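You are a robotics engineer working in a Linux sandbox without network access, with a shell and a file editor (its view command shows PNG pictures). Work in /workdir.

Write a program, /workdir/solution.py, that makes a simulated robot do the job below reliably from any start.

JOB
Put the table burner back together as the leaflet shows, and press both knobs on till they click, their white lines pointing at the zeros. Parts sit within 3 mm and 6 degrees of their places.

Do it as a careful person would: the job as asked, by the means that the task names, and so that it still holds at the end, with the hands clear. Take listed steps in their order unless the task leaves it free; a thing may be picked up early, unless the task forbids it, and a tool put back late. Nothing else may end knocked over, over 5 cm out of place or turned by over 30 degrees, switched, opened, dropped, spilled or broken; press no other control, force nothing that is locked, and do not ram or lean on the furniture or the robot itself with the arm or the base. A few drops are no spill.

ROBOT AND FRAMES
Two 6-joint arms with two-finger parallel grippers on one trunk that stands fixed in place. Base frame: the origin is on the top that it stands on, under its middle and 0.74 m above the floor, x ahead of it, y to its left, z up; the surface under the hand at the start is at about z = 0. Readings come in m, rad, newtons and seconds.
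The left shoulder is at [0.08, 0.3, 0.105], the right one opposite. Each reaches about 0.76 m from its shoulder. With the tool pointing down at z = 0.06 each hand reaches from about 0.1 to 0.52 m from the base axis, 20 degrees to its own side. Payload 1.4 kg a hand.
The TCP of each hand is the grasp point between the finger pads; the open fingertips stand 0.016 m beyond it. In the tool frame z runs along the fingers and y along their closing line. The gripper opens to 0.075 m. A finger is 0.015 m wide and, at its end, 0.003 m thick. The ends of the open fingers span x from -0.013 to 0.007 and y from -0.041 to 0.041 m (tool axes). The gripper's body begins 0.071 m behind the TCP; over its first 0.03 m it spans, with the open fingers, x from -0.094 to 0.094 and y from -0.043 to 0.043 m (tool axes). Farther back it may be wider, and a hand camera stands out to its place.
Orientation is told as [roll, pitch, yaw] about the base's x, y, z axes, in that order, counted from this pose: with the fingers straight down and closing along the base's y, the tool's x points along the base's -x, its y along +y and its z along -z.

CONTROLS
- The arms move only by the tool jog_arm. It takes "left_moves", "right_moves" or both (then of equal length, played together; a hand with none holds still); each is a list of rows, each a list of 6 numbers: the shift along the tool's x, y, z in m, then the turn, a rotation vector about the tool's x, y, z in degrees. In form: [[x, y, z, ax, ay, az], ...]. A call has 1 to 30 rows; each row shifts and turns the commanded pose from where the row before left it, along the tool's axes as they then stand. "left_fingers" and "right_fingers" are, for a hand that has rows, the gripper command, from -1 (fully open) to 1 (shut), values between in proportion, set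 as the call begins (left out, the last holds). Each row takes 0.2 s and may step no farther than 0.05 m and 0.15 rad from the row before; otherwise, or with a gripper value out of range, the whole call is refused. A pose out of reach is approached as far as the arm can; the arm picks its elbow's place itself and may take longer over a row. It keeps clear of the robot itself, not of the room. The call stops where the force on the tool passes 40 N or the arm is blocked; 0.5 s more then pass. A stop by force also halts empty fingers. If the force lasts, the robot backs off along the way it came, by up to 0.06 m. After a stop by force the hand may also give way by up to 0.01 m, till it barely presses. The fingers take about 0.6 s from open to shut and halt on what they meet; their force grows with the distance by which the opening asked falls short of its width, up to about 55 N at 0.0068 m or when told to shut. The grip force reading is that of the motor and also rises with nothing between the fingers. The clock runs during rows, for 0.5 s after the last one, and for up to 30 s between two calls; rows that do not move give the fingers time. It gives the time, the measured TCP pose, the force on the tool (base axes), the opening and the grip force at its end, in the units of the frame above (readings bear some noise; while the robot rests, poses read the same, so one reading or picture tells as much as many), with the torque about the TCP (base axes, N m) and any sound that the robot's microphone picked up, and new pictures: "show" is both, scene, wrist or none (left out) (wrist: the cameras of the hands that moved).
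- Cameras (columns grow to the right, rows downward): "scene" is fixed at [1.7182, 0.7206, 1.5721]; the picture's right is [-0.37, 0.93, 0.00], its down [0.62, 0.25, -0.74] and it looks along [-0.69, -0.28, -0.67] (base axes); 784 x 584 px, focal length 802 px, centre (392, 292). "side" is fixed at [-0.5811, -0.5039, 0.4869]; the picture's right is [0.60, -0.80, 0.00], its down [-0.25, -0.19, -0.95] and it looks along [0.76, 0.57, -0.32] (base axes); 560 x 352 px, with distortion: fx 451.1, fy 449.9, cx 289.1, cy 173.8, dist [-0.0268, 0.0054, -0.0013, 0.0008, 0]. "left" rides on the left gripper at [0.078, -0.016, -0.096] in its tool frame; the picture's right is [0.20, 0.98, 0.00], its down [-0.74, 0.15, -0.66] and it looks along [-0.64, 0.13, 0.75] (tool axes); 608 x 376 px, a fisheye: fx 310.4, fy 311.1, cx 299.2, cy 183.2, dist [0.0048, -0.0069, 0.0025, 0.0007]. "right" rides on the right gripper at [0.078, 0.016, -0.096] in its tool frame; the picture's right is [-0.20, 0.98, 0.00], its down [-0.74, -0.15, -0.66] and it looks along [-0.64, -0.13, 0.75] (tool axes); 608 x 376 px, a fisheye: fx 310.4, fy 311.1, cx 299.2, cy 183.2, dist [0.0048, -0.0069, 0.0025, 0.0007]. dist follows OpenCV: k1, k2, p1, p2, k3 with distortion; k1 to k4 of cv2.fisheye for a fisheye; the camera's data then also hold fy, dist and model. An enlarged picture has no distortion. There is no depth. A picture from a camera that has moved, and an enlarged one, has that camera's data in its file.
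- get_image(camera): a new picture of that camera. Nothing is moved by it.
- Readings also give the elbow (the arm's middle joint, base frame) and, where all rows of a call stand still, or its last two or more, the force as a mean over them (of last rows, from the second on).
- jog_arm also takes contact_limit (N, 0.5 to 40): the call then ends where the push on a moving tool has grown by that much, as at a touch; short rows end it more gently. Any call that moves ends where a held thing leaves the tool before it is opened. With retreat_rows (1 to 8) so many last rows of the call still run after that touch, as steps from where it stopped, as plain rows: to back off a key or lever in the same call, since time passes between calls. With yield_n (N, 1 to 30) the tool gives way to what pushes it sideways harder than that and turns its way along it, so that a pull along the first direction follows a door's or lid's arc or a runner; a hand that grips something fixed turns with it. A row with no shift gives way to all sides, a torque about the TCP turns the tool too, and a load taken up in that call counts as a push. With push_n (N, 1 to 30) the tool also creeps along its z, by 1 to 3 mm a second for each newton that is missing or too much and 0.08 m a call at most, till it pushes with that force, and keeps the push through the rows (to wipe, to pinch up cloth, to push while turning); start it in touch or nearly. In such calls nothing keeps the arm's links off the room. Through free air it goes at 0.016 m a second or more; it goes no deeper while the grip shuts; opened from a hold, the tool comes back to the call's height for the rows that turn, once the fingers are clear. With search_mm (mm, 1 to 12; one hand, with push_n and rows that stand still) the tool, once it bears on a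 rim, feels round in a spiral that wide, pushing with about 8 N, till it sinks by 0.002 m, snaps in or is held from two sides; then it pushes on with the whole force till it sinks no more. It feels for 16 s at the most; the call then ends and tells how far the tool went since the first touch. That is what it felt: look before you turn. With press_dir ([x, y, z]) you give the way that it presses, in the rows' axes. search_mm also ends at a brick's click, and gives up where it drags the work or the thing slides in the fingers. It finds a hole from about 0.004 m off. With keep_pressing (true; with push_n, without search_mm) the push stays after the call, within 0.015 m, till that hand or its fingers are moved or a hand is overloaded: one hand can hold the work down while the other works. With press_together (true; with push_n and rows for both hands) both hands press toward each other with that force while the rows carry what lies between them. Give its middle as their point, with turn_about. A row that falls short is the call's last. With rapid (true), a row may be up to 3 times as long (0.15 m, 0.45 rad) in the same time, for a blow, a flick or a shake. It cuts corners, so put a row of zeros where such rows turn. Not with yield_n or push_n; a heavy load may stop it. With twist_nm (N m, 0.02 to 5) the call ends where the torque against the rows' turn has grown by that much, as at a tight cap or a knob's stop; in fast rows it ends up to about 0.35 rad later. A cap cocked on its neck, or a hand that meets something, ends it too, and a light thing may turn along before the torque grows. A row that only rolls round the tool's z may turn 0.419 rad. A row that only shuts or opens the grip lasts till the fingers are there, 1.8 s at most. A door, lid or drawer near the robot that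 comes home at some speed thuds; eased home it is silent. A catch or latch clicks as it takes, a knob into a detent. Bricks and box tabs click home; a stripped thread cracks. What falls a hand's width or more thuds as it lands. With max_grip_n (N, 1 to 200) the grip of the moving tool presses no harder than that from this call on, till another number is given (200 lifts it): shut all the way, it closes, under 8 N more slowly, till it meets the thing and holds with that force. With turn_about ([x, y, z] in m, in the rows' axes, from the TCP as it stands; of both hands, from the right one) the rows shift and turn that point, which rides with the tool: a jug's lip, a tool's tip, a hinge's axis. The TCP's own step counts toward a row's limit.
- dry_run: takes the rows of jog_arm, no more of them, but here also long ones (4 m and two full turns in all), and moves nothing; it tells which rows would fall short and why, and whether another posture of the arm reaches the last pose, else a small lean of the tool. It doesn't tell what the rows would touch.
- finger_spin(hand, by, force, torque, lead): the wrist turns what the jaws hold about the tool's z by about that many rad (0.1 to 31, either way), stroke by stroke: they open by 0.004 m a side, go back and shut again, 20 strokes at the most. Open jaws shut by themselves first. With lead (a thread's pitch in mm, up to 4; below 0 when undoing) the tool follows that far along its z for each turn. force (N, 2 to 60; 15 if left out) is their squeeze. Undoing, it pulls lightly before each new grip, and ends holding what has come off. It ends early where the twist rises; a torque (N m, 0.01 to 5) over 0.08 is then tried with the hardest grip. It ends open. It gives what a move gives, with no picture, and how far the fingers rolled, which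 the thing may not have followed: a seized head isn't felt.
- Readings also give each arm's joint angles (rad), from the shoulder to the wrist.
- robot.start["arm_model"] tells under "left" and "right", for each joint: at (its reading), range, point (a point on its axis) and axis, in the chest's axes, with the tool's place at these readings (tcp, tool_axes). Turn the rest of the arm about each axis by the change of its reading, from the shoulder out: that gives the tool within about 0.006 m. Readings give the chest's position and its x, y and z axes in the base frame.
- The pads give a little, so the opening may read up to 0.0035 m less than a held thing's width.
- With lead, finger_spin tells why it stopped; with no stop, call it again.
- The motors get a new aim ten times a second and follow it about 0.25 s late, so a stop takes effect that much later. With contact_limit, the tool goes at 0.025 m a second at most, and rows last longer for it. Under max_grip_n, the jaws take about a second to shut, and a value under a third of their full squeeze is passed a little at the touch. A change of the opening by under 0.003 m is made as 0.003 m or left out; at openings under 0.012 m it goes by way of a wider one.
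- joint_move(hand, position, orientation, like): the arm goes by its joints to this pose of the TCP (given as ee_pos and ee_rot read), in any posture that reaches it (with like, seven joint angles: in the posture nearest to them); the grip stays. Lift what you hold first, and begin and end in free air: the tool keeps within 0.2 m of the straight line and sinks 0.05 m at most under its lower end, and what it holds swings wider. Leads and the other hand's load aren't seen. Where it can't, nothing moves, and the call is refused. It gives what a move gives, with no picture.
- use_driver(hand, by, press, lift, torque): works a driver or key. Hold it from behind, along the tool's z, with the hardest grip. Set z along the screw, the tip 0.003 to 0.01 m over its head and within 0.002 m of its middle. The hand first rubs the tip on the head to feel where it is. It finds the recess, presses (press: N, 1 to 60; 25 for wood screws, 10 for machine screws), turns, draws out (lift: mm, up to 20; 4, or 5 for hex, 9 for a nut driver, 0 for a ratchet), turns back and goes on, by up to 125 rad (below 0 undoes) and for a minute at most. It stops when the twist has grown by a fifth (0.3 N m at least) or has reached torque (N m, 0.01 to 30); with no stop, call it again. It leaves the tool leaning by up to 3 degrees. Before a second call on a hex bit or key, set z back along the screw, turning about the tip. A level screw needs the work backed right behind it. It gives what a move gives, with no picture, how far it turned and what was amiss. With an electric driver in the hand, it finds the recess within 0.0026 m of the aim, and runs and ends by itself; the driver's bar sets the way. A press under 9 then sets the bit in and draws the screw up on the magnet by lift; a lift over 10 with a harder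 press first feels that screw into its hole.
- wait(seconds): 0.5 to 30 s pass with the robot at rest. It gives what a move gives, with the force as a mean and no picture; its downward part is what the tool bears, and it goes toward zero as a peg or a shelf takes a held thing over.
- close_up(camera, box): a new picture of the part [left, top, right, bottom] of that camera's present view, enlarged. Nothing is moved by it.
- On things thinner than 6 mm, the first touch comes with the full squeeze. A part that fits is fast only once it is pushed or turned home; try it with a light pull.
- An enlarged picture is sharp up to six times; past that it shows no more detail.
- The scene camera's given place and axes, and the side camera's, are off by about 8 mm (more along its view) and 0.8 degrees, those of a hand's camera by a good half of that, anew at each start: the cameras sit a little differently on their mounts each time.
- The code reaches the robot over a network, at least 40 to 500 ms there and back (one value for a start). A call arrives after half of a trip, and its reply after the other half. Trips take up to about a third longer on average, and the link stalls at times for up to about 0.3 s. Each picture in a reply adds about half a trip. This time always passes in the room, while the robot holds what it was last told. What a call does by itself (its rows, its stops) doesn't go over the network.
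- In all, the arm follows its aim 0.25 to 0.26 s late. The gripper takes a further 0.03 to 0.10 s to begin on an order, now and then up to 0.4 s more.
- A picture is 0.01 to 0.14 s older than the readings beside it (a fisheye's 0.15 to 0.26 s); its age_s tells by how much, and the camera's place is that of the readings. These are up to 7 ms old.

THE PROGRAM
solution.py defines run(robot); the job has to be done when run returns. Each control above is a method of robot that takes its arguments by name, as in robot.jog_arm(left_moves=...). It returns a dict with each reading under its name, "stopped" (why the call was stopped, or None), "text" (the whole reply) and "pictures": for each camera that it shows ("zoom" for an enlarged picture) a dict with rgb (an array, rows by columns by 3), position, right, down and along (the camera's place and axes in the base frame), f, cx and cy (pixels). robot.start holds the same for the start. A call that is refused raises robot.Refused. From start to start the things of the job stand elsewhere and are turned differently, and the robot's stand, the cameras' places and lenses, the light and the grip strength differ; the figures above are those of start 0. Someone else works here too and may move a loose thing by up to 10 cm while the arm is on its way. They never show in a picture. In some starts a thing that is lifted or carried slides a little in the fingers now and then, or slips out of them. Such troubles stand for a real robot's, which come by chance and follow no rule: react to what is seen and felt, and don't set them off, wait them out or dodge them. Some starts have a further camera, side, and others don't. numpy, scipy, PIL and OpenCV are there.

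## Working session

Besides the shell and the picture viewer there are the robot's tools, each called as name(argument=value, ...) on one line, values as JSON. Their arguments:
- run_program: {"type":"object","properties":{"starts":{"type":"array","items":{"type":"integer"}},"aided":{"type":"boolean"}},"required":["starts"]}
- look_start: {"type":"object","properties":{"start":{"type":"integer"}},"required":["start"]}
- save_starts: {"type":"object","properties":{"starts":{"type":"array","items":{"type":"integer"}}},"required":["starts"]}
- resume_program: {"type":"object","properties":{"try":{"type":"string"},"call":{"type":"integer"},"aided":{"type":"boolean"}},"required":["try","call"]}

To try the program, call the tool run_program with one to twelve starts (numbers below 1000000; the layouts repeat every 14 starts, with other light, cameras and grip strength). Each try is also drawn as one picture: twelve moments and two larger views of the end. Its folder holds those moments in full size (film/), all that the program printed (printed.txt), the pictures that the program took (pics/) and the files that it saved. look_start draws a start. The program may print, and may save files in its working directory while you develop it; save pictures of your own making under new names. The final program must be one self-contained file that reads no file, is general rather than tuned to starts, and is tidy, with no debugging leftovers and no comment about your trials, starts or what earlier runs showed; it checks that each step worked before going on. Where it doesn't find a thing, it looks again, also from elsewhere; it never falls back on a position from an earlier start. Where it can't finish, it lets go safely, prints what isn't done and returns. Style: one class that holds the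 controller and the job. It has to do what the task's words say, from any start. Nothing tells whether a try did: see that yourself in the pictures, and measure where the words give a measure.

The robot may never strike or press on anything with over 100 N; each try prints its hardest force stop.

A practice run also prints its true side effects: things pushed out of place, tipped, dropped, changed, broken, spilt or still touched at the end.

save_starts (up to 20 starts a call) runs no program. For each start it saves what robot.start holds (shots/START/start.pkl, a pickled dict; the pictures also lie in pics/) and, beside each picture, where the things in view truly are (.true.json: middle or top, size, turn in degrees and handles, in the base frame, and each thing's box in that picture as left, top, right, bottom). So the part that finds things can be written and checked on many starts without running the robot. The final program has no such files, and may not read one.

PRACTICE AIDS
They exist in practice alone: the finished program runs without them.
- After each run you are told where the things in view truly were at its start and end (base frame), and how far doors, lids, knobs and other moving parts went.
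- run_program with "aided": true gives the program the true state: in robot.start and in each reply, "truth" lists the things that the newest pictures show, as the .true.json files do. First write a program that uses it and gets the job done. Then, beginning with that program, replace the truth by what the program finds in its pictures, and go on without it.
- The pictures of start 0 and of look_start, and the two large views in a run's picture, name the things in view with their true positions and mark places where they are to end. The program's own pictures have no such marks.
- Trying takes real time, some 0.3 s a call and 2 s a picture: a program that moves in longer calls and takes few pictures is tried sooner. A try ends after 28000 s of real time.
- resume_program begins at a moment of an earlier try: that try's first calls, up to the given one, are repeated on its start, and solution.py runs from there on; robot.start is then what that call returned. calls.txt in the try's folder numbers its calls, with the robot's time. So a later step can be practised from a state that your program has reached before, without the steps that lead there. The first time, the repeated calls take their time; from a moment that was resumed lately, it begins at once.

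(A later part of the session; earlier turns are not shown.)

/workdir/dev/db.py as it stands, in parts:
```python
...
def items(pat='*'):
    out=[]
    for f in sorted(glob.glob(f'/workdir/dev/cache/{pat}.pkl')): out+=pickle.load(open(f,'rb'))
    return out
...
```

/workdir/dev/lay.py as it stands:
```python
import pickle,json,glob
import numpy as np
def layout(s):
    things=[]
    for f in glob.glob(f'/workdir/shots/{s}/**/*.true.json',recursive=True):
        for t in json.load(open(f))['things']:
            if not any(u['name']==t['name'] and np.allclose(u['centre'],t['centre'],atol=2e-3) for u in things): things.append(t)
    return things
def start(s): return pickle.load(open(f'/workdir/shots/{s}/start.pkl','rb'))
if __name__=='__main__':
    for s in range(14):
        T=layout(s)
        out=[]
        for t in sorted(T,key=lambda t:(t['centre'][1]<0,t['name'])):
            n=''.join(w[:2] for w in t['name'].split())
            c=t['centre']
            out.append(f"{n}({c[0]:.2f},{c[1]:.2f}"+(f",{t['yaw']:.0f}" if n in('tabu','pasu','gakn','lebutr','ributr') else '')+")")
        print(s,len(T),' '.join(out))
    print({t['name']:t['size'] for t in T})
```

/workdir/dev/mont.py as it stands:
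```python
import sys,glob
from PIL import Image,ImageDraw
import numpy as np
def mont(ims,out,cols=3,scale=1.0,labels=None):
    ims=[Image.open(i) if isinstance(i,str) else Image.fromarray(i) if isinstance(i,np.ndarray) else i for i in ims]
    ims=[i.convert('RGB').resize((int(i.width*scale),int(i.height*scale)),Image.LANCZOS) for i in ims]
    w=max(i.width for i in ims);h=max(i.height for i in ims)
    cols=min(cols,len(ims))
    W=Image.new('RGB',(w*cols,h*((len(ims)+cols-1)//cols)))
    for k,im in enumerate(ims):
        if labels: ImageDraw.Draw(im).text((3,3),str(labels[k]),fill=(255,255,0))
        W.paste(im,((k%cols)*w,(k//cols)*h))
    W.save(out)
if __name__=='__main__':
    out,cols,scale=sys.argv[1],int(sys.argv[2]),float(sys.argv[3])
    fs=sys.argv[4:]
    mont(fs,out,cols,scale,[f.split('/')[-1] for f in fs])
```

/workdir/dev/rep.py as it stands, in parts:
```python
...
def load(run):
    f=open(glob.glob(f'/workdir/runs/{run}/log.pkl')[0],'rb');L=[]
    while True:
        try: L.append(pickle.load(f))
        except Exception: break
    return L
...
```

View /tmp/o.png

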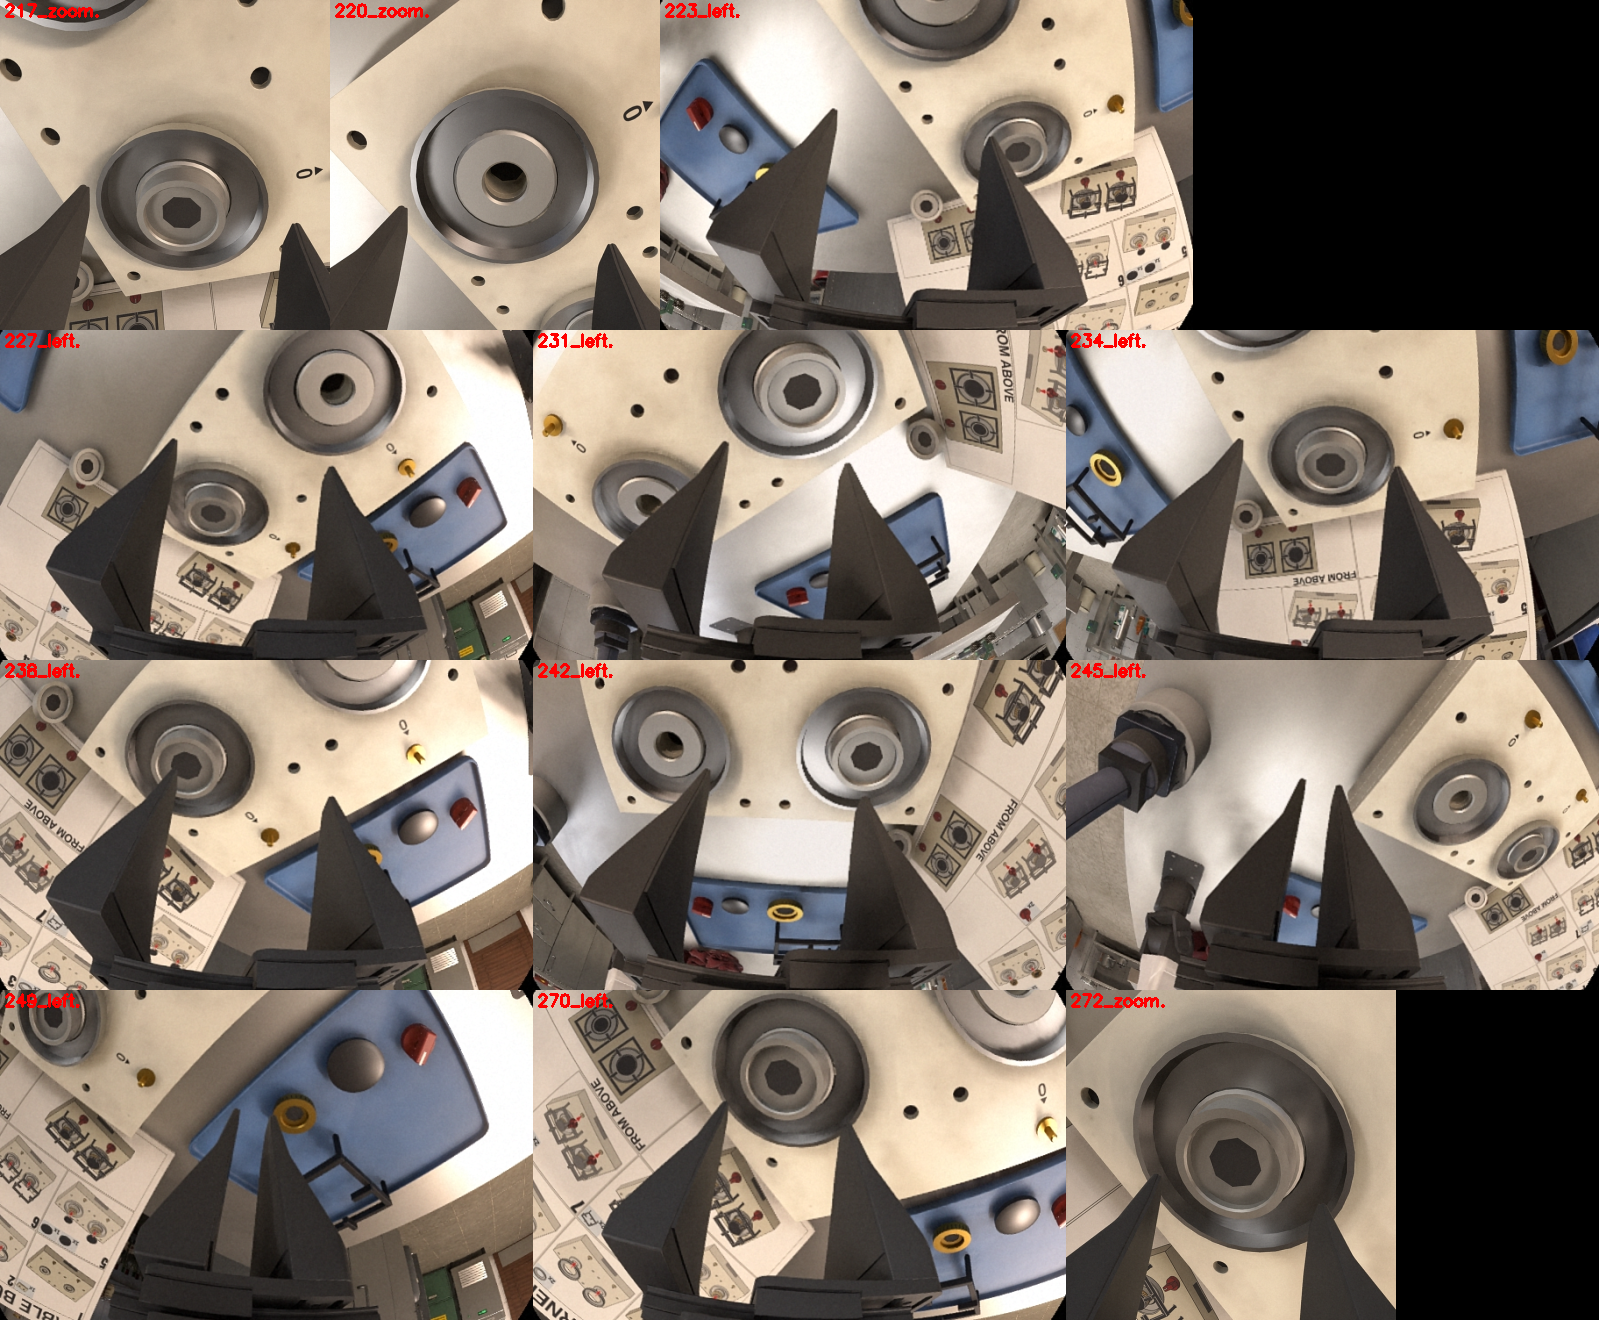

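```bash
cd /workdir; cat build.sh; cat dev/w_log.py dev/w_run.py dev/w_drop.py; cat dev/tr.py dev/trs.sh dev/ed.py; sed -n '128,152p' runs/031_start157/calls.txt; head -3 runs/031_start157/calls.txt
```

```text
#!/bin/bash
cd /workdir && cat src/[a-y]*.py > dev/sol.py && cp dev/sol.py solution.py
for f in "$@"; do cat "$f" >> solution.py; done


import pickle as _pickle, sys as _sys, time as _time, traceback as _tb
class LogRobot:
    def __init__(s, robot):
        s._r=robot; s.start=robot.start; s.Refused=robot.Refused; s.f=open('log.pkl','wb'); s.n=0
        s._put('start',{},robot.start)
    def _put(s,name,kw,r):
        r=dict(r)
        if r.get('pictures'):
            r['pictures']={k:{**p,'rgb':cv2.imencode('.png',np.asarray(p['rgb']),[cv2.IMWRITE_PNG_COMPRESSION,1])[1]} for k,p in r['pictures'].items()}
        _pickle.dump((name,kw,r),s.f); s.f.flush()
    def __getattr__(s,name):
        def call(**kw):
            r=getattr(s._r,name)(**kw); s.n+=1; s._put(name,kw,r); return r
        return call

def run(robot):
    global print
    r=LogRobot(robot);p=print
    print=lambda *a:p(r.n,*a)
    try: BurnerJob(r).work()
    except Exception: print(_tb.format_exc()[-900:])

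class Dropper(BurnerJob):
    todo=[BODIES[0],BODIES[1],CROWNS[1],CAPS[0],CAPS[1]]
    flipping=None
    def meeting(self,giver,taker,grips):
        return super().meeting(giver,taker,self.flipping or grips)
    def flip(self,arm,lean):
        part=arm.load;kind=part.kind
        self.flipping=[g for g in kind.rim_grips if abs(tilt_of(g.pose@pose(axes=TOOL_DOWN))/DEG-lean)<1]
        try: self.hand_over(arm)
        finally: self.flipping=None
        b=without(self.arms,arm)[0];hs=[]
        for spot in self.free_spots(part,b.foot+(.3,0,0)):
            for a in range(0,360,30):
                f=level_pose((0,0,0),a*DEG)@pose(axes=TOOL_DOWN@b.grip.hold[:3,:3])
                f=shifted(f,spot[:3,3]+UP*(.01-carry(f,kind.hull)[:,2].min()))
                t=f@b.grip.pose;hs.append((self.strain(b,t,.04)+self.squeeze(b,t,b.grip,part),t))
        self.travel(b,min(hs,key=lambda h:h[0])[1]);print('test drop flipped',lean)
        self.set_fingers(b,b.grip.opening);self.lose(b)
    def put_in(self,move):
        arm=move.arm;part=arm.load;kind=part.kind
        if not any(kind is k for k in self.todo) or (kind is KNOB and sum(k is KNOB for k in self.todo)<len(self.free_seats(KNOB))): return super().put_in(move)
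        self.todo=list(self.todo);self.todo.pop([k is kind for k in self.todo].index(True))
        if kind is not KNOB: return self.flip(arm,105 if kind is BODIES[0] else 180)
        spots=self.free_spots(part,part.pose[:3,3])[::1 if kind.round else 12]
        for tilt in (115,100,85,70,55):
            hs=[]
            for spot in spots:
                for a in range(0,360,20):
                    for lean in (1,-1):
                        ax=turn(UP*a*DEG)@turn([0,lean*tilt*DEG,0])@turn(-UP*yaw_of(arm.grip.pose@pose(axes=TOOL_DOWN)))
                        f=pose(axes=ax);f=shifted(f,spot[:3,3]-carry(f,UP*kind.height/2)*[1,1,0]+UP*(.04-carry(f,kind.hull)[:,2].min()))
                        t=f@arm.grip.pose;c=self.strain(arm,t,.04)
                        if c<np.inf: c+=self.squeeze(arm,t,arm.grip,part)
                        if c<3: hs.append((c,t))
            for c,t in sorted(hs,key=lambda h:h[0])[:3]:
                try: self.route(arm,t,self.outline(arm,arm.grip.opening))
                except RuntimeError: continue
                self.travel(arm,t);print('test drop at',tilt)
                self.set_fingers(arm,arm.grip.opening)
                self.lose(arm)
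        return super().put_in(move)

def run(robot):
    global print
    r=LogRobot(robot);p=print
    print=lambda *a:p(r.n,*a)
    try: Dropper(r).work()
    except Exception: print(_tb.format_exc()[-900:])
"""Replays a run with the run's own solution.py and prints a compact trace. usage: trace.py run [from] [to]"""
import sys,glob,types
from rep import *
import rep
def module(run):
    src=open(glob.glob(f'/workdir/runs/{run}/solution.py')[0]).read()
    m=types.ModuleType('m');exec(compile(src,'solution.py','exec'),m.__dict__);return m
def f1(a): return '['+' '.join(f'{x:.1f}' for x in a)+']'
class _P(pickle.Pickler):
    def persistent_id(s,o): return s.ids.get(id(o))
def consts(m):
    d={}
    for i,k in enumerate(m.KINDS):
        d['k',i]=k
        for j,x in enumerate(k.seats): d['s',i,j]=x
        for j,x in enumerate(k.grips): d['g',i,j]=x
    return d
def snap(m,job,path):
    d={k:v for k,v in vars(job).items() if k!='robot' and not callable(v)}
    d['surveys']=[Record(**{k:x for k,x in vars(v).items() if k!='tone'}) for v in job.surveys]
    with open(path,'wb') as f:
        p=_P(f);p.ids={id(v):k for k,v in consts(m).items()};p.dump(d)
def unsnap(path):
    import sol
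    u=pickle.Unpickler(open(path,'rb'));c=consts(sol)
    class U_(pickle.Unpickler):
        def persistent_load(s,k): return c[k]
    job=object.__new__(sol.BurnerJob);vars(job).update(U_(open(path,'rb')).load())
    for v in job.surveys: v.tone=np.log(cv2.GaussianBlur(v.rgb.astype(np.float32),(0,0),.7)+20)
    return job
def trace(run,lo=0,hi=1e9,jogs=False,quiet=False):
    m=module(run);L=load(run);R=Replay(L);job=getattr(m,"Dropper",m.BurnerJob)(R);rec=[]
    def P(*a):
        if lo<=R.n<=hi and not quiet: print(R.n,*a)
        if R.n>hi: raise End()
    last={}
    ofs=m.fit_shape
    def fs(*a,**k):
        last['fit']=f=ofs(*a,**k);return f
    m.fit_shape=fs
    def hook(name,after,before=None):
        o=getattr(job,name,None)
        if o is None: return
        def w(*a,**k):
            b=before(*a,**k) if before else None
            r=o(*a,**k);after(r,b,*a,**k);return r
        setattr(job,name,w)
    def a_jog(r,b,arm,rows,opening=None,**o):
        rd=job.reading;h=arm.hand
        odd=[f'{k}: {v}' for k,v in rd.items() if not any(k.startswith(p) for p in('left_','right_','chest','time','text','pictures','truth','stopped','head','stops so','left joints','right joints'))]
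        if jogs or rd['stopped'] or odd:
            P('    jog',len(rows),o or '',f1(job.tool(arm)[:3,3]/MM),'F',rd[h+'_contact_force'],'op',rd[h+'_opening'],rd[h+'_finger_force'],(rd['stopped'] or '')[:110],str(odd)[:250] if odd else '')
    hook('jog',a_jog)
    hook('plan',lambda r,b,kind:P('PLAN',kind.name,r.arm.hand,f'cost {r.cost:.1f} w{r.grip.width/MM:.0f}','turning' if r.place is None else 'relay' if r.seat is None else '',*[(m.stance_of(r.arm,t)/[DEG,MM,MM,DEG,DEG,DEG]).round().astype(int) for t in(r.pick,r.place) if t is not None],'part',f1(m.carry(r.part.pose,UP*r.part.kind.height/2)/MM),round(tilt_of(r.part.pose)/DEG)))
    hook('pick_up',lambda r,b,mv:P('  picked opening',job.opening(mv.arm)))
    def a_load(r,b,v):
        r=r is not False
        f=last['fit'];last['load']=f'load {f.score:.2f}/{f.count} d{f1(pose_twist(v.arm.hold@inverse(b))/U)}' if r else f'load LOST {f.score:.2f}'
        rec.append(Record(n=R.n,what='load',view=v,kind=v.arm.load.kind.name,pose=f.pose,ok=r,score=f.score))
        if not r: P(last['load'])
    hook('sight_load',a_load,lambda v:v.arm.hold)
    def a_b(r,b,v):
        f=last['fit'];g=inverse(v.camera)@job.burner()
        last['b']=f'burner {"" if r else "FAIL "}{f.score:.2f}/{f.count} d{f1((pose_twist(inverse(v.tool)@g@inverse(b)@v.tool)/U)[:3])}'
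        rec.append(Record(n=R.n,what='burner',view=v,pose=g,ok=r,score=f.score,fitted=[(p.kind.name,p.seat) for p in job.fitted],held=bool(v.arm.load)))
        if not v.arm.load: P('  ',last['b'])
    hook('sight_burner',a_b,lambda v:inverse(v.camera)@job.burner())
    hook('measure',lambda r,b,*a,**k:P('  off',f1(r/U),last['load'],last.get('b')))
    hook('sits_right',lambda r,b,arm,p:P('  sits',p.kind.name,r,round(last['sight'].score,2),f1(job.misfit(p.kind,p.seat,last['sight'].pose)/U)))
    osi=m.sight
    def si(*a,**k):
        last['sight']=r=osi(*a,**k);return r
    m.sight=si
    hook('aim',lambda r,b,mv,v,sp:P(f"  aim {last['sight'].score:.2f}",f1((mv.part.pose-b)[:3,3]/MM),'z',round(mv.part.pose[2,3]/MM,1),'tilt',round(tilt_of(mv.part.pose)/DEG)),lambda mv,v,sp:mv.part.pose)
    import os
    ofi=m.find_strayed;cf=f'cache/fs_{run}.pkl';C=pickle.load(open(cf,'rb')) if os.path.exists(cf) else {}
    def fi(view,kind,screens=(),known=()):
        if R.n not in C:
            C[R.n]=dict(run=run,n=R.n,view={k:x for k,x in vars(view).items() if k not in('arm','tone','strayed')},kind=kind.name,screens=screens,known=[],res=[(p.pose,p.score,p.merit) for p in ofi(view,kind,screens,known)]);pickle.dump(C,open(cf,'wb'))
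        P('  strayed',*[f"{np.round(carry(p,UP*kind.height/2)/MM).astype(int)} t{tilt_of(p)/DEG:.0f} {s:.2f} {me:.0f} |" for p,s,me in C[R.n]['res'][:2]])
        return [Record(kind=kind,pose=p,score=s,merit=me) for p,s,me in C[R.n]['res']]
    m.find_strayed=fi
    def pr(*a):
        P('PRINT',*a,round(last['sight'].score,2));snap(m,job,f'tr/{run}_{R.n}.pkl')
    m.print=pr
    try: job.work()
    except End as e: pass
    except RuntimeError as e: print('END',R.n,e)
    return job,rec,L
if __name__=='__main__':
    a=sys.argv[1:];j='-j' in a;a=[x for x in a if x!='-j']
    trace(a[0],*map(int,a[1:]),jogs=j)
#!/bin/bash
# usage: trs.sh 013 23 25 ...   (traces + final job pickles, two at a time)
export OMP_NUM_THREADS=1 OPENBLAS_NUM_THREADS=1
r=$1; shift; cd /workdir/dev; echo "$@" | tr ' ' '\n' | xargs -P2 -I{} sh -c "python -u tr.py ${r}_start{} 0 9999 -j > tr/${r}_{}.txt 2>&1"
def sub(path, old, new):
    path='/workdir/src/'+path;s=open(path).read(); assert s.count(old)==1,(path,old,s.count(old)); open(path,'w').write(s.replace(old,new))
def between(path, start, end, new):
    path='/workdir/src/'+path;s=open(path).read(); a=s.index(start); b=s.index(end,a) if end else len(s); open(path,'w').write(s[:a]+new+s[b:])
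128 214.4 s jog_arm
129 215.5 s jog_arm
130 216.6 s jog_arm
131 216.8 s close_up
132 217.9 s jog_arm
133 219.0 s jog_arm
134 220.1 s jog_arm
135 220.3 s close_up
136 221.9 s jog_arm
137 223.4 s jog_arm
138 223.6 s close_up
139 225.6 s jog_arm
140 231.7 s jog_arm
141 232.8 s jog_arm
142 239.5 s jog_arm
143 240.6 s jog_arm
144 241.9 s jog_arm
145 242.1 s get_image
146 245.0 s jog_arm
147 245.2 s close_up
148 246.2 s jog_arm
149 247.7 s jog_arm
150 249.6 s jog_arm
151 252.0 s jog_arm
152 254.7 s jog_arm
1 3.1 s jog_arm
2 4.2 s jog_arm
3 7.5 s jog_arm
```

```bash
cd /workdir && cat dev/t21.py; cat dev/rep.py; ls dev; cat runs/031_start159/printed.txt; wc -l runs/031_start159/calls.txt
```

```text
"""finger fits on the calibration zooms of all plain runs"""
from rep import *
import lay,json,sys,os,sol
job=BurnerJob(Record(start=lay.start(134)))
def zooms(run):
    fs=sorted(glob.glob(f'/workdir/runs/{run}/pics/*.png'));out={'left':[],'right':[]}
    for a,b in zip(fs,fs[1:]):
        h=a.split('_')[-1][:-4]
        if b.endswith('zoom.png') and h in out and int(os.path.basename(b)[:3])==int(os.path.basename(a)[:3])+1 and len(out[h])<4: out[h].append(b)
    return out
def view(f,arm):
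    v=make_view(dict(json.load(open(f[:-3]+'json')),rgb=cv2.imread(f)[...,::-1].copy()));v.tool=inverse(arm.mount);return v
if __name__=='__main__':
  for run in sys.argv[1:]:
    z=zooms(run)
    for arm in job.arms:
        res=[]
        for f in z[arm.hand]:
            v=view(f,arm);fit=fit_fingers(v,v.tool,.06);res.append(np.r_[fit.score,(inverse(fit.pose)@v.tool)[:3,3]/MM])
        if res: res=np.array(res);print(run,arm.hand[0],res[:,0],np.median(res[:,1:],0).round(1),np.ptp(res[:,1:],axis=0).max().round(1))
from sol import *
import pickle,glob,time
from mont import mont
np.set_printoptions(linewidth=200,suppress=True,precision=2)
U=spread_of(1,1)
def load(run):
    f=open(glob.glob(f'/workdir/runs/{run}/log.pkl')[0],'rb');L=[]
    while True:
        try: L.append(pickle.load(f))
        except Exception: break
    return L
def dec(r):
    r=dict(r)
    if r.get('pictures'): r['pictures']={k:{**p,'rgb':cv2.imdecode(p['rgb'],1)} for k,p in r['pictures'].items()}
    return r
class End(BaseException): pass
class Replay:
    """Answers pictures in order; every jog between pictures is answered loosely."""
    Refused=KeyError
    def __init__(s,L): s.L=L;s.n=0;s.start=dec(L[0][2])
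    def __getattr__(s,name):
        def call(**kw):
            s.n+=1
            if s.n>=len(s.L) or s.L[s.n][0]!=name: raise End(s.n,name)
            return dec(s.L[s.n][2])
        return call
def view_at(job,L,i):
    name,kw,r=L[i];j=i
    while L[j][0] not in('jog_arm','start'): j-=1
    job.reading=L[j][2];arm=[a for a in job.arms if a.hand==kw['camera']][0]
    view=make_view(list(dec(r)['pictures'].values())[0])
    view.arm, view.opening, view.joints = arm, job.opening(arm), joints_of(arm, job.read_tool(arm))
    view.mount = pose(arm.mount[:3,3],(inverse(job.read_tool(arm)) @ view.read)[:3,:3])
    return job.locate(view)
def draw(view,items,im=None,scale=1):
    im=cv2.resize(view.rgb,None,fx=scale,fy=scale,interpolation=cv2.INTER_CUBIC) if im is None else im
    for model,frame,col,*label in items:
        p,_=visible_edges(view,model,frame)
        for u,v in (project(view,p)+.5)*scale-.5: cv2.circle(im,(int(round(u)),int(round(v))),0 if scale==1 else 1,col,-1)
        if label:
            u,v=project(view,frame[:3,3])*scale;cv2.putText(im,label[0],(int(u)-25,int(v)),0,.4,(255,255,0),1,cv2.LINE_AA)
    return im
a.txt
a1.py
a2.py
a3.py
a4.py
a5.py
a6.py
a7.py
all.pkl
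b.txt
base.py
burner_fits.pkl
c1.txt
c16.py
c17.log
c17.py
c2.txt
cache
cal.py
cov.pkl
d1.py
d2.py
d3.py
d4.py
d5.py
d6.py
d7.py
db.py
dr.py
e1.py
ed.py
fake.py
fits6.pkl
forces.py
g1.py
job_008_start1.pkl
job_008_start4.pkl
job_008_start9.pkl
kin.py
lay.py
m1.py
m2.py
m3.py
m4.py
m5.py
m6.py
m7.py
m8.py
meas.py
mk1.log
mk2.log
mkcache.py
mm.py
mont.py
mv.py
o.png
o1.txt
o2.txt
o3.txt
o7.png
odd.py
pics.py
rep.py
s1.py
sol.py
sol_old.py
src_010
src_011
src_013
src_014
src_015
src_017
src_018
src_019
src_026
src_030
t1.py
t10.py
t11.py
t12.py
t13.py
t13.txt
t14.py
t15.py
t16.py
t17.py
t18.py
t19.py
t2.py
t20.py
t21.py
t22.py
t23.py
t24.py
t3.py
t4.py
t5.py
t6.log
t6.py
t7.py
t8.py
t9.py
t9.txt
tl.py
tr
tr.py
trs.sh
tru.py
u1.py
u2.py
u3.py
u4.py
u5.py
u6.py
u7.py
u8.py
u9.py
w_drop.py
w_dry.py
w_flip.py
w_free.py
w_log.py
w_run.py
w_survey.py
z1.py
z2.py
The burner is put together.
391 runs/031_start159/calls.txt
```

```bash
cd /workdir && awk '{print NF}' runs/031_start159/calls.txt | sort | uniq -c; awk '{d=$2-p; p=$2; printf "%d:%.1f%s ", $1, d, ($4=="jog_arm"?"":($4=="close_up"?"Z":"P"))}' runs/031_start159/calls.txt | fold -w 200; echo; cat dev/w_dry.py dev/w_free.py; python - <<'E'
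import json,glob
for s in (3,5,9,0):
    for f in glob.glob(f'/workdir/shots/{s}/pics/*scene*.true.json'):
        d=json.load(open(f));d=d if isinstance(d,list) else d.get('things',d)
        for t in d:
            if 'leaf' in str(t) or 'table burner' in str(t): print(s,t)
E
```

```text
    391 4
1:3.0 2:1.0 3:3.2 4:1.0 5:0.1P 6:1.8 7:1.0 8:0.1P 9:0.2Z 10:3.2 11:1.0 12:0.1P 13:0.1Z 14:3.3 15:1.0 16:0.1P 17:0.1Z 18:3.2 19:1.0 20:0.1P 21:0.2Z 22:3.6 23:1.0 24:0.1P 25:5.4 26:1.0 27:0.1P 28:4.2 29
:1.0 30:0.1P 31:3.7 32:1.0 33:0.1P 34:3.4 35:1.0 36:0.1P 37:8.2 38:1.0 39:5.2 40:1.0 41:0.1P 42:2.5 43:1.0 44:0.1P 45:2.9 46:1.0 47:0.1P 48:0.2Z 49:3.2 50:1.0 51:0.1P 52:0.2Z 53:3.3 54:1.0 55:0.1P 56:
0.1Z 57:3.2 58:1.0 59:0.1P 60:0.2Z 61:3.9 62:1.0 63:0.1P 64:5.8 65:1.0 66:0.1P 67:3.9 68:1.0 69:0.1P 70:3.7 71:1.0 72:0.1P 73:4.0 74:1.0 75:0.1P 76:10.1 77:1.0 78:2.8 79:1.2 80:0.1P 81:3.8 82:1.0 83:0
.1Z 84:1.0 85:1.2 86:1.2 87:2.0 88:4.0 89:1.2 90:0.1Z 91:1.4 92:1.0 93:1.0 94:0.1Z 95:1.1 96:1.0 97:1.0 98:0.1Z 99:1.4 100:1.4 101:0.1Z 102:2.3 103:6.6 104:2.2 105:1.0 106:3.1 107:1.2 108:0.1P 109:3.5
 110:0.1Z 111:0.9 112:1.2 113:1.2 114:2.1 115:6.6 116:1.2 117:0.1Z 118:1.4 119:1.0 120:0.1Z 121:0.9 122:0.8 123:1.0 124:0.1Z 125:1.6 126:1.4 127:0.1Z 128:1.7 129:5.2 130:1.0 131:2.7 132:1.2 133:0.1P 1
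34:2.8 135:0.1Z 136:0.9 137:1.4 138:1.9 139:2.4 140:2.8 141:1.4 142:0.1Z 143:1.2 144:1.0 145:1.0 146:0.1Z 147:1.0 148:1.0 149:1.6 150:0.1Z 151:1.3 152:1.4 153:0.2Z 154:1.8 155:4.4 156:1.0 157:4.3 158:
1.2 159:0.1P 160:3.2 161:0.1Z 162:0.9 163:1.6 164:1.3 165:2.4 166:2.8 167:1.5 168:0.1Z 169:1.3 170:0.1Z 171:1.0 172:0.8 173:1.9 174:1.2 175:0.1Z 176:1.3 177:1.5 178:0.0Z 179:1.9 180:6.0 181:1.4 182:0.
1P 183:2.7 184:0.1Z 185:0.9 186:1.4 187:1.7 188:2.4 189:3.8 190:1.2 191:0.1Z 192:1.2 193:1.0 194:1.0 195:0.1Z 196:0.9 197:0.8 198:0.9 199:0.1Z 200:1.2 201:1.4 202:0.1Z 203:2.1 204:6.6 205:0.9 206:1.0 
207:2.8 208:1.2 209:0.1P 210:3.3 211:0.1Z 212:0.9 213:1.4 214:1.2 215:2.5 216:4.4 217:1.2 218:0.1Z 219:1.4 220:0.1Z 221:0.9 222:0.8 223:0.8 224:0.1Z 225:1.4 226:1.4 227:0.1Z 228:1.9 229:4.1 230:1.8 23
1:0.1P 232:2.9 233:0.1Z 234:0.9 235:1.2 236:1.2 237:2.7 238:3.0 239:1.2 240:0.1Z 241:1.2 242:1.0 243:1.0 244:0.1Z 245:1.0 246:0.8 247:1.0 248:0.1Z 249:1.3 250:1.4 251:0.1Z 252:1.7 253:4.4 254:1.0 255:
3.6 256:1.2 257:0.2P 258:2.8 259:0.2Z 260:0.8 261:1.2 262:1.7 263:2.8 264:2.6 265:1.4 266:0.1Z 267:1.4 268:1.0 269:1.0 270:0.1Z 271:0.9 272:0.8 273:1.2 274:0.8 275:0.1Z 276:1.4 277:1.4 278:0.0Z 279:1.
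7 280:3.6 281:1.6 282:0.1P 283:3.3 284:0.1Z 285:0.9 286:2.0 287:1.2 288:2.5 289:3.6 290:1.4 291:0.1Z 292:1.2 293:0.1Z 294:1.0 295:0.8 296:1.3 297:0.8 298:0.1Z 299:1.4 300:1.9 301:0.1Z 302:2.0 303:5.4 
304:1.0 305:4.2 306:1.0 307:0.1P 308:3.2 309:0.1Z 310:0.9 311:2.0 312:1.2 313:2.5 314:3.8 315:1.4 316:0.1Z 317:1.4 318:1.0 319:1.0 320:0.1Z 321:1.0 322:1.0 323:1.3 324:0.8 325:0.1Z 326:1.4 327:1.8 328
:0.1Z 329:2.4 330:6.6 331:2.3 332:2.0 333:0.1P 334:3.7 335:0.1Z 336:1.1 337:1.6 338:1.2 339:2.4 340:3.0 341:1.2 342:0.1Z 343:1.4 344:1.0 345:0.1Z 346:1.0 347:0.8 348:2.6 349:2.2 350:1.2 351:1.5 352:0.
1Z 353:2.0 354:4.3 355:1.0 356:3.4 357:1.2 358:0.1P 359:3.9 360:0.1Z 361:1.1 362:1.4 363:1.2 364:3.5 365:3.6 366:1.8 367:0.1Z 368:1.2 369:1.0 370:1.0 371:0.1Z 372:0.9 373:0.8 374:2.6 375:2.2 376:1.3 3
77:1.4 378:0.1Z 379:2.8 380:6.0 381:1.0 382:4.6 383:1.0 384:0.1Z 385:4.6 386:1.0 387:5.2 388:1.0 389:0.1Z 390:5.6 391:1.0 


import pickle as _pickle
def run(robot):
    job=BurnerJob(robot);out=[];rng=np.random.default_rng(int(abs(robot.start['left_ee_pos'][2])*1e4))
    for a in job.arms: job.park(a)
    for arm in job.arms[::-1]:
        s=arm.side
        job.travel(arm,stance_pose(arm,-30*DEG*s,.22,.17),.04)
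        for k in range(700 if s<0 else 300):
            if k%100==0: op=[.027,.049,.073][k//100%3];job.set_fingers(arm,op)
            far=k%5==4
            while True:
                if far: st=np.array([-s*rng.uniform(65,92)*DEG,rng.uniform(.25,.58),rng.uniform(.022,.14),rng.uniform(-5,40)*DEG,rng.uniform(-20,20)*DEG,rng.uniform(-118,118)*DEG])
                else: st=np.array([-s*rng.uniform(-60,70)*DEG,rng.uniform(.08,.17),rng.choice([.027,rng.uniform(.02,.12)]),rng.uniform(-50,10)*DEG,rng.uniform(-25,25)*DEG,rng.uniform(-125,125)*DEG])
                T=stance_pose(arm,*st);q=joints_of(arm,T)
                if np.min(np.minimum(q-arm.limits[:,0],arm.limits[:,1]-q))>.02 and distance(tool_of(arm,q),T)<.001 and ease(arm,q,T)>-.25: break
            here=job.read_tool(arm)
            if far: way=[stance_pose(arm,st[0],.3,.15,0,st[4],st[5]),T]
            else: way=[stance_pose(arm,st[0],.24,.08,min(0,st[3]/2),st[4],st[5]),stance_pose(arm,st[0],.2,*st[2:]),T]
            rows=[(pose_twist(inverse(a)@b)/[1,1,1,DEG,DEG,DEG]).tolist() for a,b in zip([here]+way,way)]
            try: r=robot.dry_run(**{arm.hand+'_moves':rows})['text']
            except robot.Refused as e: r='REFUSED '+str(e)
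            out.append((arm.hand,far,op,st,r))
    _pickle.dump((out,{k:v for k,v in robot.start.items() if k!='pictures'}),open('dry.pkl','wb'))
    for o in out[:4]: print(o[-1][:300])

def run(robot):
    start=dict(robot.start)
    start["pictures"]={h:robot.get_image(camera=h)["pictures"][h] for h in("left","right")}
    class R:
        Refused=robot.Refused
        def jog_arm(s,**k):
            r=robot.jog_arm(**k);print(len(k.get("left_moves",[])),r["left_ee_pos"],r["left_joint angles"],r["left_contact_force"],r["stopped"],"reach" in r["text"]);return r
    r=R();r.start=start
    job=BurnerJob(r);job.state[:3]=.303,.062,159*DEG;job.back=.55
    job.fitted=[Record(kind=SUPPORT,seat=s) for s in SUPPORT.seats]
    job.park(job.arms[0])
3 {'name': 'table burner', 'centre': [0.363, 0.137, 0.033], 'size': [0.32, 0.21, 0.065], 'yaw': -179.0, 'tilt': 0, 'foot_top_z': [0.0, 0.065], 'box': [320, 334, 442, 420]}
3 {'name': 'burner leaflet', 'centre': [0.645, 0.1, 0.133], 'size': [0.42, 0.193, 0.265], 'yaw': -90.0, 'tilt': 0, 'foot_top_z': [0.0, 0.265], 'box': [404, 258, 526, 410]}
5 {'name': 'table burner', 'centre': [0.321, 0.044, 0.033], 'size': [0.32, 0.21, 0.065], 'yaw': -130.0, 'tilt': 0, 'foot_top_z': [0.0, 0.065], 'box': [274, 345, 396, 451]}
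5 {'name': 'burner leaflet', 'centre': [0.645, 0.028, 0.133], 'size': [0.42, 0.193, 0.265], 'yaw': -90.0, 'tilt': 0, 'foot_top_z': [0.0, 0.265], 'box': [384, 309, 488, 506]}
9 {'name': 'table burner', 'centre': [0.26, -0.15, 0.033], 'size': [0.32, 0.21, 0.065], 'yaw': 81.0, 'tilt': 0, 'foot_top_z': [0.0, 0.065], 'box': [210, 326, 344, 421]}
9 {'name': 'burner leaflet', 'centre': [0.645, -0.15, 0.133], 'size': [0.42, 0.193, 0.265], 'yaw': -90.0, 'tilt': 0, 'foot_top_z': [0.0, 0.265], 'box': [331, 298, 465, 490]}
0 {'name': 'table burner', 'centre': [0.29, 0.1, 0.033], 'size': [0.32, 0.21, 0.065], 'yaw': -60.0, 'tilt': 0, 'foot_top_z': [0.0, 0.065], 'box': [329, 289, 455, 362]}
0 {'name': 'burner leaflet', 'centre': [0.595, 0.1, 0.133], 'size': [0.42, 0.193, 0.265], 'yaw': -90.0, 'tilt': 0, 'foot_top_z': [0.0, 0.265], 'box': [245, 330, 437, 468]}
```

```bash
cd /workdir && ./build.sh dev/w_log.py dev/w_run.py
```

```text
(no output)
```

run_program(starts=[159], aided=true)

```text
start 159: the program ran to its end; ended at 623 s after 404 calls; force stops 0; side effects: none; picture: runs/032_start159/film.png
truly, at the start (base frame, m): table burner middle [0.321, 0.044, 0.033], turned -130.0 degrees; drip ring middle [0.246, 0.455, 0.011], turned -86.0 degrees; large burner body middle [0.447, 0.342, 0.022], turned -86.0 degrees; large flame crown middle [0.385, -0.226, 0.012], turned -90.0 degrees; large burner cap middle [0.279, 0.33, 0.011], turned -86.0 degrees; pan support middle [0.403, 0.461, 0.031], turned -86.0 degrees; drip ring middle [0.277, -0.352, 0.011], turned -90.0 degrees; small burner body middle [0.47, -0.226, 0.022], turned -90.0 degrees; small flame crown middle [0.362, 0.336, 0.012], turned -86.0 degrees; small burner cap middle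 [0.302, -0.225, 0.011], turned -90.0 degrees; pan support middle [0.434, -0.348, 0.031], turned -90.0 degrees; gas knob middle [0.211, 0.348, 0.016], turned -51.0 degrees; gas knob middle [0.242, -0.268, 0.016], turned -171.0 degrees; right burner tray middle [0.359, -0.3, 0.007], turned -90.0 degrees; left burner tray middle [0.332, 0.409, 0.007], turned -86.0 degrees; burner leaflet middle [0.645, 0.028, 0.133], turned -90.0 degrees
truly, at the end (base frame, m): table burner middle [0.321, 0.044, 0.033], turned -130.0 degrees; drip ring middle [0.393, 0.086, 0.057], turned 170.0 degrees; large burner body middle [0.393, 0.085, 0.052], turned -141.0 degrees; large flame crown middle [0.394, 0.085, 0.073], turned -115.0 degrees; large burner cap middle [0.393, 0.085, 0.082], turned -66.0 degrees; pan support middle [0.393, 0.086, 0.071], turned -130.0 degrees; drip ring middle [0.292, -0.035, 0.057], turned 50.0 degrees; small burner body middle [0.292, -0.033, 0.052], turned -56.0 degrees; small flame crown middle [0.292, -0.033, 0.073], turned 144.0 degrees; small burner cap middle [0.292, -0.033, 0.082], turned -115.0 degrees; pan support middle [0.292, -0.034, 0.071], turned -40.0 degrees; gas knob middle [0.31, 0.155, 0.065], turned -130.0 degrees; gas knob middle [0.21, 0.036, 0.065], turned -130.0 degrees; red staff t-shirt middle [0.188, -0.587, 0.044], its own corners (two of the hem, then the upper outer ends) [[0.179, -0.493, 0.005], [0.207, -0.597, 0.002], [0.058, -0.506, 0.012], [0.247, -0.517, 0.001]], the middle of its top edge [0.155, -0.698, 0.005], 12% lying open; left burner tray middle [0.332, 0.409, 0.007], turned -86.0 degrees; right burner tray middle [0.359, -0.3, 0.007], turned -90.0 degrees
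404 The burner is put together.
```

```bash
cd /workdir/dev && export OMP_NUM_THREADS=1 OPENBLAS_NUM_THREADS=1 && cat forces.py | head -30; python - <<'E'
from rep import *
L=load('032_start159')
for i,(n,kw,r) in enumerate(L):
    if n=='jog_arm':
        h='left' if 'left_moves' in kw else 'right'
        F=np.array(r[h+'_contact_force'])
        if np.linalg.norm(F)>17 or r['stopped']: print(i,h,len(kw[h+'_moves']),{k:v for k,v in kw.items() if 'moves' not in k and k!='press_dir'},r[h+'_ee_pos'],F,r['stopped'] and r['stopped'][:60])
E
```

```text
from rep import *
import sys
for run in sys.argv[1:]:
  L=load(run)
  for i,(n,kw,r) in enumerate(L):
    if n=='jog_arm':
        h='left' if 'left_moves' in kw else 'right';F=np.linalg.norm(r[h+'_contact_force'])
        if F>14: print(run[-3:],i,h,round(F),r[h+'_contact_force'],r[h+'_ee_pos'],{k:v for k,v in kw.items() if k in('push_n','contact_limit','search_mm',h+'_fingers')},r.get('heard'),(r['stopped'] or '')[:50])
151 left 5 {'contact_limit': 9} [0.399, 0.0956, 0.0679] [-1.2  0.9  0.7] stopped in row 5 (left hand): the force on the tool changed 
180 right 5 {'contact_limit': 9} [0.2918, -0.0412, 0.0719] [ 0.8 -1.1  1.4] stopped in row 5 (right hand): the force on the tool changed
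256 left 1 {'contact_limit': 9} [0.3917, 0.0939, 0.0949] [-1.4  0.9 -1.8] stopped in row 1 (left hand): the force on the tool changed 
281 right 2 {'contact_limit': 9} [0.2998, -0.05, 0.0999] [ 0.5 -0.2  1.1] stopped in row 2 (right hand): the force on the tool changed
282 right 1 {'contact_limit': 9} [0.3, -0.0503, 0.0999] [-0.2  0.8  1.8] stopped in row 1 (right hand): the force on the tool changed
338 right 2 {'contact_limit': 9} [0.2518, -0.0777, 0.0894] [-0.3 -0.4  0.1] stopped in row 2 (right hand): the force on the tool changed
364 right 10 {'push_n': 20} [0.2222, 0.017, 0.0815] [ 0.6  2.6 21.7] None
390 left 10 {'push_n': 20} [0.3098, 0.1636, 0.0768] [ 2.2 -2.8 20.8] None
```

```bash
cd /workdir && cat > dev/w_peek.py <<'E'

def run(robot):
    s=robot.start
    print({k:v for k,v in s.items() if 'stop' in k or k in('time','heard') or 'force' in k or 'ee_pos' in k})
E
./build.sh dev/w_peek.py
```

```text
(no output)
```

resume_program(try="031_start159", call=347, aided=true)

```text
start 159: the program ran to its end; ended at 506 s after 0 calls; force stops 1, the hardest at 40 N; side effects: burner knob large is still touched; picture: runs/033_start159/film.png
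truly, at the start (base frame, m): table burner middle [0.321, 0.044, 0.033], turned -130.0 degrees; drip ring middle [0.246, 0.455, 0.011], turned -86.0 degrees; large burner body middle [0.447, 0.342, 0.022], turned -86.0 degrees; large flame crown middle [0.385, -0.226, 0.012], turned -90.0 degrees; large burner cap middle [0.279, 0.33, 0.011], turned -86.0 degrees; pan support middle [0.403, 0.461, 0.031], turned -86.0 degrees; drip ring middle [0.277, -0.352, 0.011], turned -90.0 degrees; small burner body middle [0.47, -0.226, 0.022], turned -90.0 degrees; small flame crown middle [0.362, 0.336, 0.012], turned -86.0 degrees; small burner cap middle [0.302, -0.225, 0.011], turned -90.0 degrees; pan support middle [0.434, -0.348, 0.031], turned -90.0 degrees; gas knob middle [0.211, 0.348, 0.016], turned -51.0 degrees; gas knob middle [0.242, -0.268, 0.016], turned -171.0 degrees; right burner tray middle [0.359, -0.3, 0.007], turned -90.0 degrees; left burner tray middle [0.332, 0.409, 0.007], turned -86.0 degrees; burner leaflet middle [0.645, 0.028, 0.133], turned -90.0 degrees
truly, at the end (base frame, m): table burner middle [0.321, 0.044, 0.033], turned -130.0 degrees; drip ring middle [0.393, 0.086, 0.057], turned 170.0 degrees; large burner body middle [0.392, 0.086, 0.052], turned -126.0 degrees; large flame crown middle [0.392, 0.086, 0.073], turned -115.0 degrees; large burner cap middle [0.392, 0.086, 0.082], turned -51.0 degrees; pan support middle [0.392, 0.085, 0.071], turned -130.0 degrees; drip ring middle [0.293, -0.032, 0.057], turned 48.0 degrees; small burner body middle [0.292, -0.034, 0.052], turned -56.0 degrees; small flame crown middle [0.291, -0.034, 0.073], turned 159.0 degrees; small burner cap middle [0.291, -0.034, 0.082], turned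 -116.0 degrees; pan support middle [0.292, -0.035, 0.071], turned -40.0 degrees; gas knob middle [0.311, 0.155, 0.075], turned -130.0 degrees; gas knob middle [0.242, -0.268, 0.016], turned -171.0 degrees; red staff t-shirt middle [0.188, -0.587, 0.044], its own corners (two of the hem, then the upper outer ends) [[0.179, -0.493, 0.005], [0.207, -0.597, 0.002], [0.058, -0.506, 0.012], [0.247, -0.517, 0.001]], the middle of its top edge [0.155, -0.698, 0.005], 12% lying open; right burner tray middle [0.359, -0.3, 0.007], turned -90.0 degrees; left burner tray middle [0.332, 0.409, 0.007], turned -86.0 degrees
{'stopped': None, 'time': 505.9, 'left_ee_pos': [0.3114, 0.1621, 0.0885], 'left_contact_force': [-0.1, 1.2, 0.1], 'left_finger_force': 52.8, 'right_ee_pos': [0.2188, -0.4395, 0.1569], 'right_contact_force': [-0.2, 0.1, -0.1], 'right_finger_force': 0.0, 'stops so far': '1, the hardest at 40 N'}
```

resume_program(try="031_start159", call=286, aided=true)

```text
start 159: the program ran to its end; ended at 416 s after 0 calls; force stops 1, the hardest at 40 N; side effects: none; picture: runs/034_start159/film.png
truly, at the start (base frame, m): table burner middle [0.321, 0.044, 0.033], turned -130.0 degrees; drip ring middle [0.246, 0.455, 0.011], turned -86.0 degrees; large burner body middle [0.447, 0.342, 0.022], turned -86.0 degrees; large flame crown middle [0.385, -0.226, 0.012], turned -90.0 degrees; large burner cap middle [0.279, 0.33, 0.011], turned -86.0 degrees; pan support middle [0.403, 0.461, 0.031], turned -86.0 degrees; drip ring middle [0.277, -0.352, 0.011], turned -90.0 degrees; small burner body middle [0.47, -0.226, 0.022], turned -90.0 degrees; small flame crown middle [0.362, 0.336, 0.012], turned -86.0 degrees; small burner cap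 middle [0.302, -0.225, 0.011], turned -90.0 degrees; pan support middle [0.434, -0.348, 0.031], turned -90.0 degrees; gas knob middle [0.211, 0.348, 0.016], turned -51.0 degrees; gas knob middle [0.242, -0.268, 0.016], turned -171.0 degrees; right burner tray middle [0.359, -0.3, 0.007], turned -90.0 degrees; left burner tray middle [0.332, 0.409, 0.007], turned -86.0 degrees; burner leaflet middle [0.645, 0.028, 0.133], turned -90.0 degrees
truly, at the end (base frame, m): table burner middle [0.321, 0.044, 0.033], turned -130.0 degrees; drip ring middle [0.393, 0.086, 0.057], turned 170.0 degrees; large burner body middle [0.392, 0.086, 0.052], turned -126.0 degrees; large flame crown middle [0.392, 0.086, 0.073], turned -115.0 degrees; large burner cap middle [0.392, 0.086, 0.082], turned -51.0 degrees; pan support middle [0.403, 0.461, 0.031], turned -86.0 degrees; drip ring middle [0.293, -0.032, 0.057], turned 48.0 degrees; small burner body middle [0.292, -0.034, 0.052], turned -56.0 degrees; small flame crown middle [0.291, -0.034, 0.073], turned 159.0 degrees; small burner cap middle [0.291, -0.034, 0.082], turned -116.0 degrees; pan support middle [0.434, -0.348, 0.031], turned -90.0 degrees; gas knob middle [0.211, 0.348, 0.016], turned -51.0 degrees; gas knob middle [0.242, -0.268, 0.016], turned -171.0 degrees; right burner tray middle [0.359, -0.3, 0.007], turned -90.0 degrees; left burner tray middle [0.332, 0.409, 0.007], turned -86.0 degrees; red staff t-shirt middle [0.188, -0.587, 0.044], its own corners (two of the hem, then the upper outer ends) [[0.179, -0.493, 0.005], [0.207, -0.597, 0.002], [0.058, -0.506, 0.012], [0.247, -0.517, 0.001]], the middle of its top edge [0.155, -0.698, 0.005], 12% lying open
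{'stopped': None, 'time': 416.4, 'left_ee_pos': [0.2262, 0.435, 0.1571], 'left_contact_force': [0.0, 1.1, -0.6], 'left_finger_force': 0.1, 'right_ee_pos': [0.3778, -0.3284, 0.0455], 'right_contact_force': [2.3, 0.1, 0.0], 'right_finger_force': 0.0, 'stops so far': '1, the hardest at 40 N'}
```

resume_program(try="031_start159", call=172, aided=true)

```text
start 159: the program ran to its end; ended at 262 s after 0 calls; force stops 1, the hardest at 40 N; side effects: burner body small is still touched; picture: runs/035_start159/film.png
truly, at the start (base frame, m): table burner middle [0.321, 0.044, 0.033], turned -130.0 degrees; drip ring middle [0.246, 0.455, 0.011], turned -86.0 degrees; large burner body middle [0.447, 0.342, 0.022], turned -86.0 degrees; large flame crown middle [0.385, -0.226, 0.012], turned -90.0 degrees; large burner cap middle [0.279, 0.33, 0.011], turned -86.0 degrees; pan support middle [0.403, 0.461, 0.031], turned -86.0 degrees; drip ring middle [0.277, -0.352, 0.011], turned -90.0 degrees; small burner body middle [0.47, -0.226, 0.022], turned -90.0 degrees; small flame crown middle [0.362, 0.336, 0.012], turned -86.0 degrees; small burner cap middle [0.302, -0.225, 0.011], turned -90.0 degrees; pan support middle [0.434, -0.348, 0.031], turned -90.0 degrees; gas knob middle [0.211, 0.348, 0.016], turned -51.0 degrees; gas knob middle [0.242, -0.268, 0.016], turned -171.0 degrees; right burner tray middle [0.359, -0.3, 0.007], turned -90.0 degrees; left burner tray middle [0.332, 0.409, 0.007], turned -86.0 degrees; burner leaflet middle [0.645, 0.028, 0.133], turned -90.0 degrees
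truly, at the end (base frame, m): table burner middle [0.321, 0.044, 0.033], turned -130.0 degrees; drip ring middle [0.393, 0.086, 0.057], turned 170.0 degrees; large burner body middle [0.393, 0.086, 0.052], turned -126.0 degrees; large flame crown middle [0.385, -0.226, 0.012], turned -90.0 degrees; large burner cap middle [0.279, 0.33, 0.011], turned -86.0 degrees; pan support middle [0.403, 0.461, 0.031], turned -86.0 degrees; drip ring middle [0.293, -0.032, 0.057], turned 48.0 degrees; small burner body middle [0.291, -0.033, 0.072], turned -56.0 degrees; small flame crown middle [0.362, 0.336, 0.012], turned -86.0 degrees; small burner cap middle [0.302, -0.225, 0.011], turned -90.0 degrees; pan support middle [0.434, -0.348, 0.031], turned -90.0 degrees; gas knob middle [0.211, 0.348, 0.016], turned -51.0 degrees; gas knob middle [0.242, -0.268, 0.016], turned -171.0 degrees; left burner tray middle [0.332, 0.409, 0.007], turned -86.0 degrees; right burner tray middle [0.359, -0.3, 0.007], turned -90.0 degrees; burner leaflet middle [0.645, 0.028, 0.133], turned -90.0 degrees
{'stopped': None, 'time': 261.9, 'left_ee_pos': [0.2254, 0.4339, 0.1572], 'left_contact_force': [0.1, 1.1, -0.7], 'left_finger_force': 0.1, 'right_ee_pos': [0.292, -0.0425, 0.0908], 'right_contact_force': [0.4, 0.5, 0.2], 'right_finger_force': 53.1, 'stops so far': '1, the hardest at 40 N'}
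```

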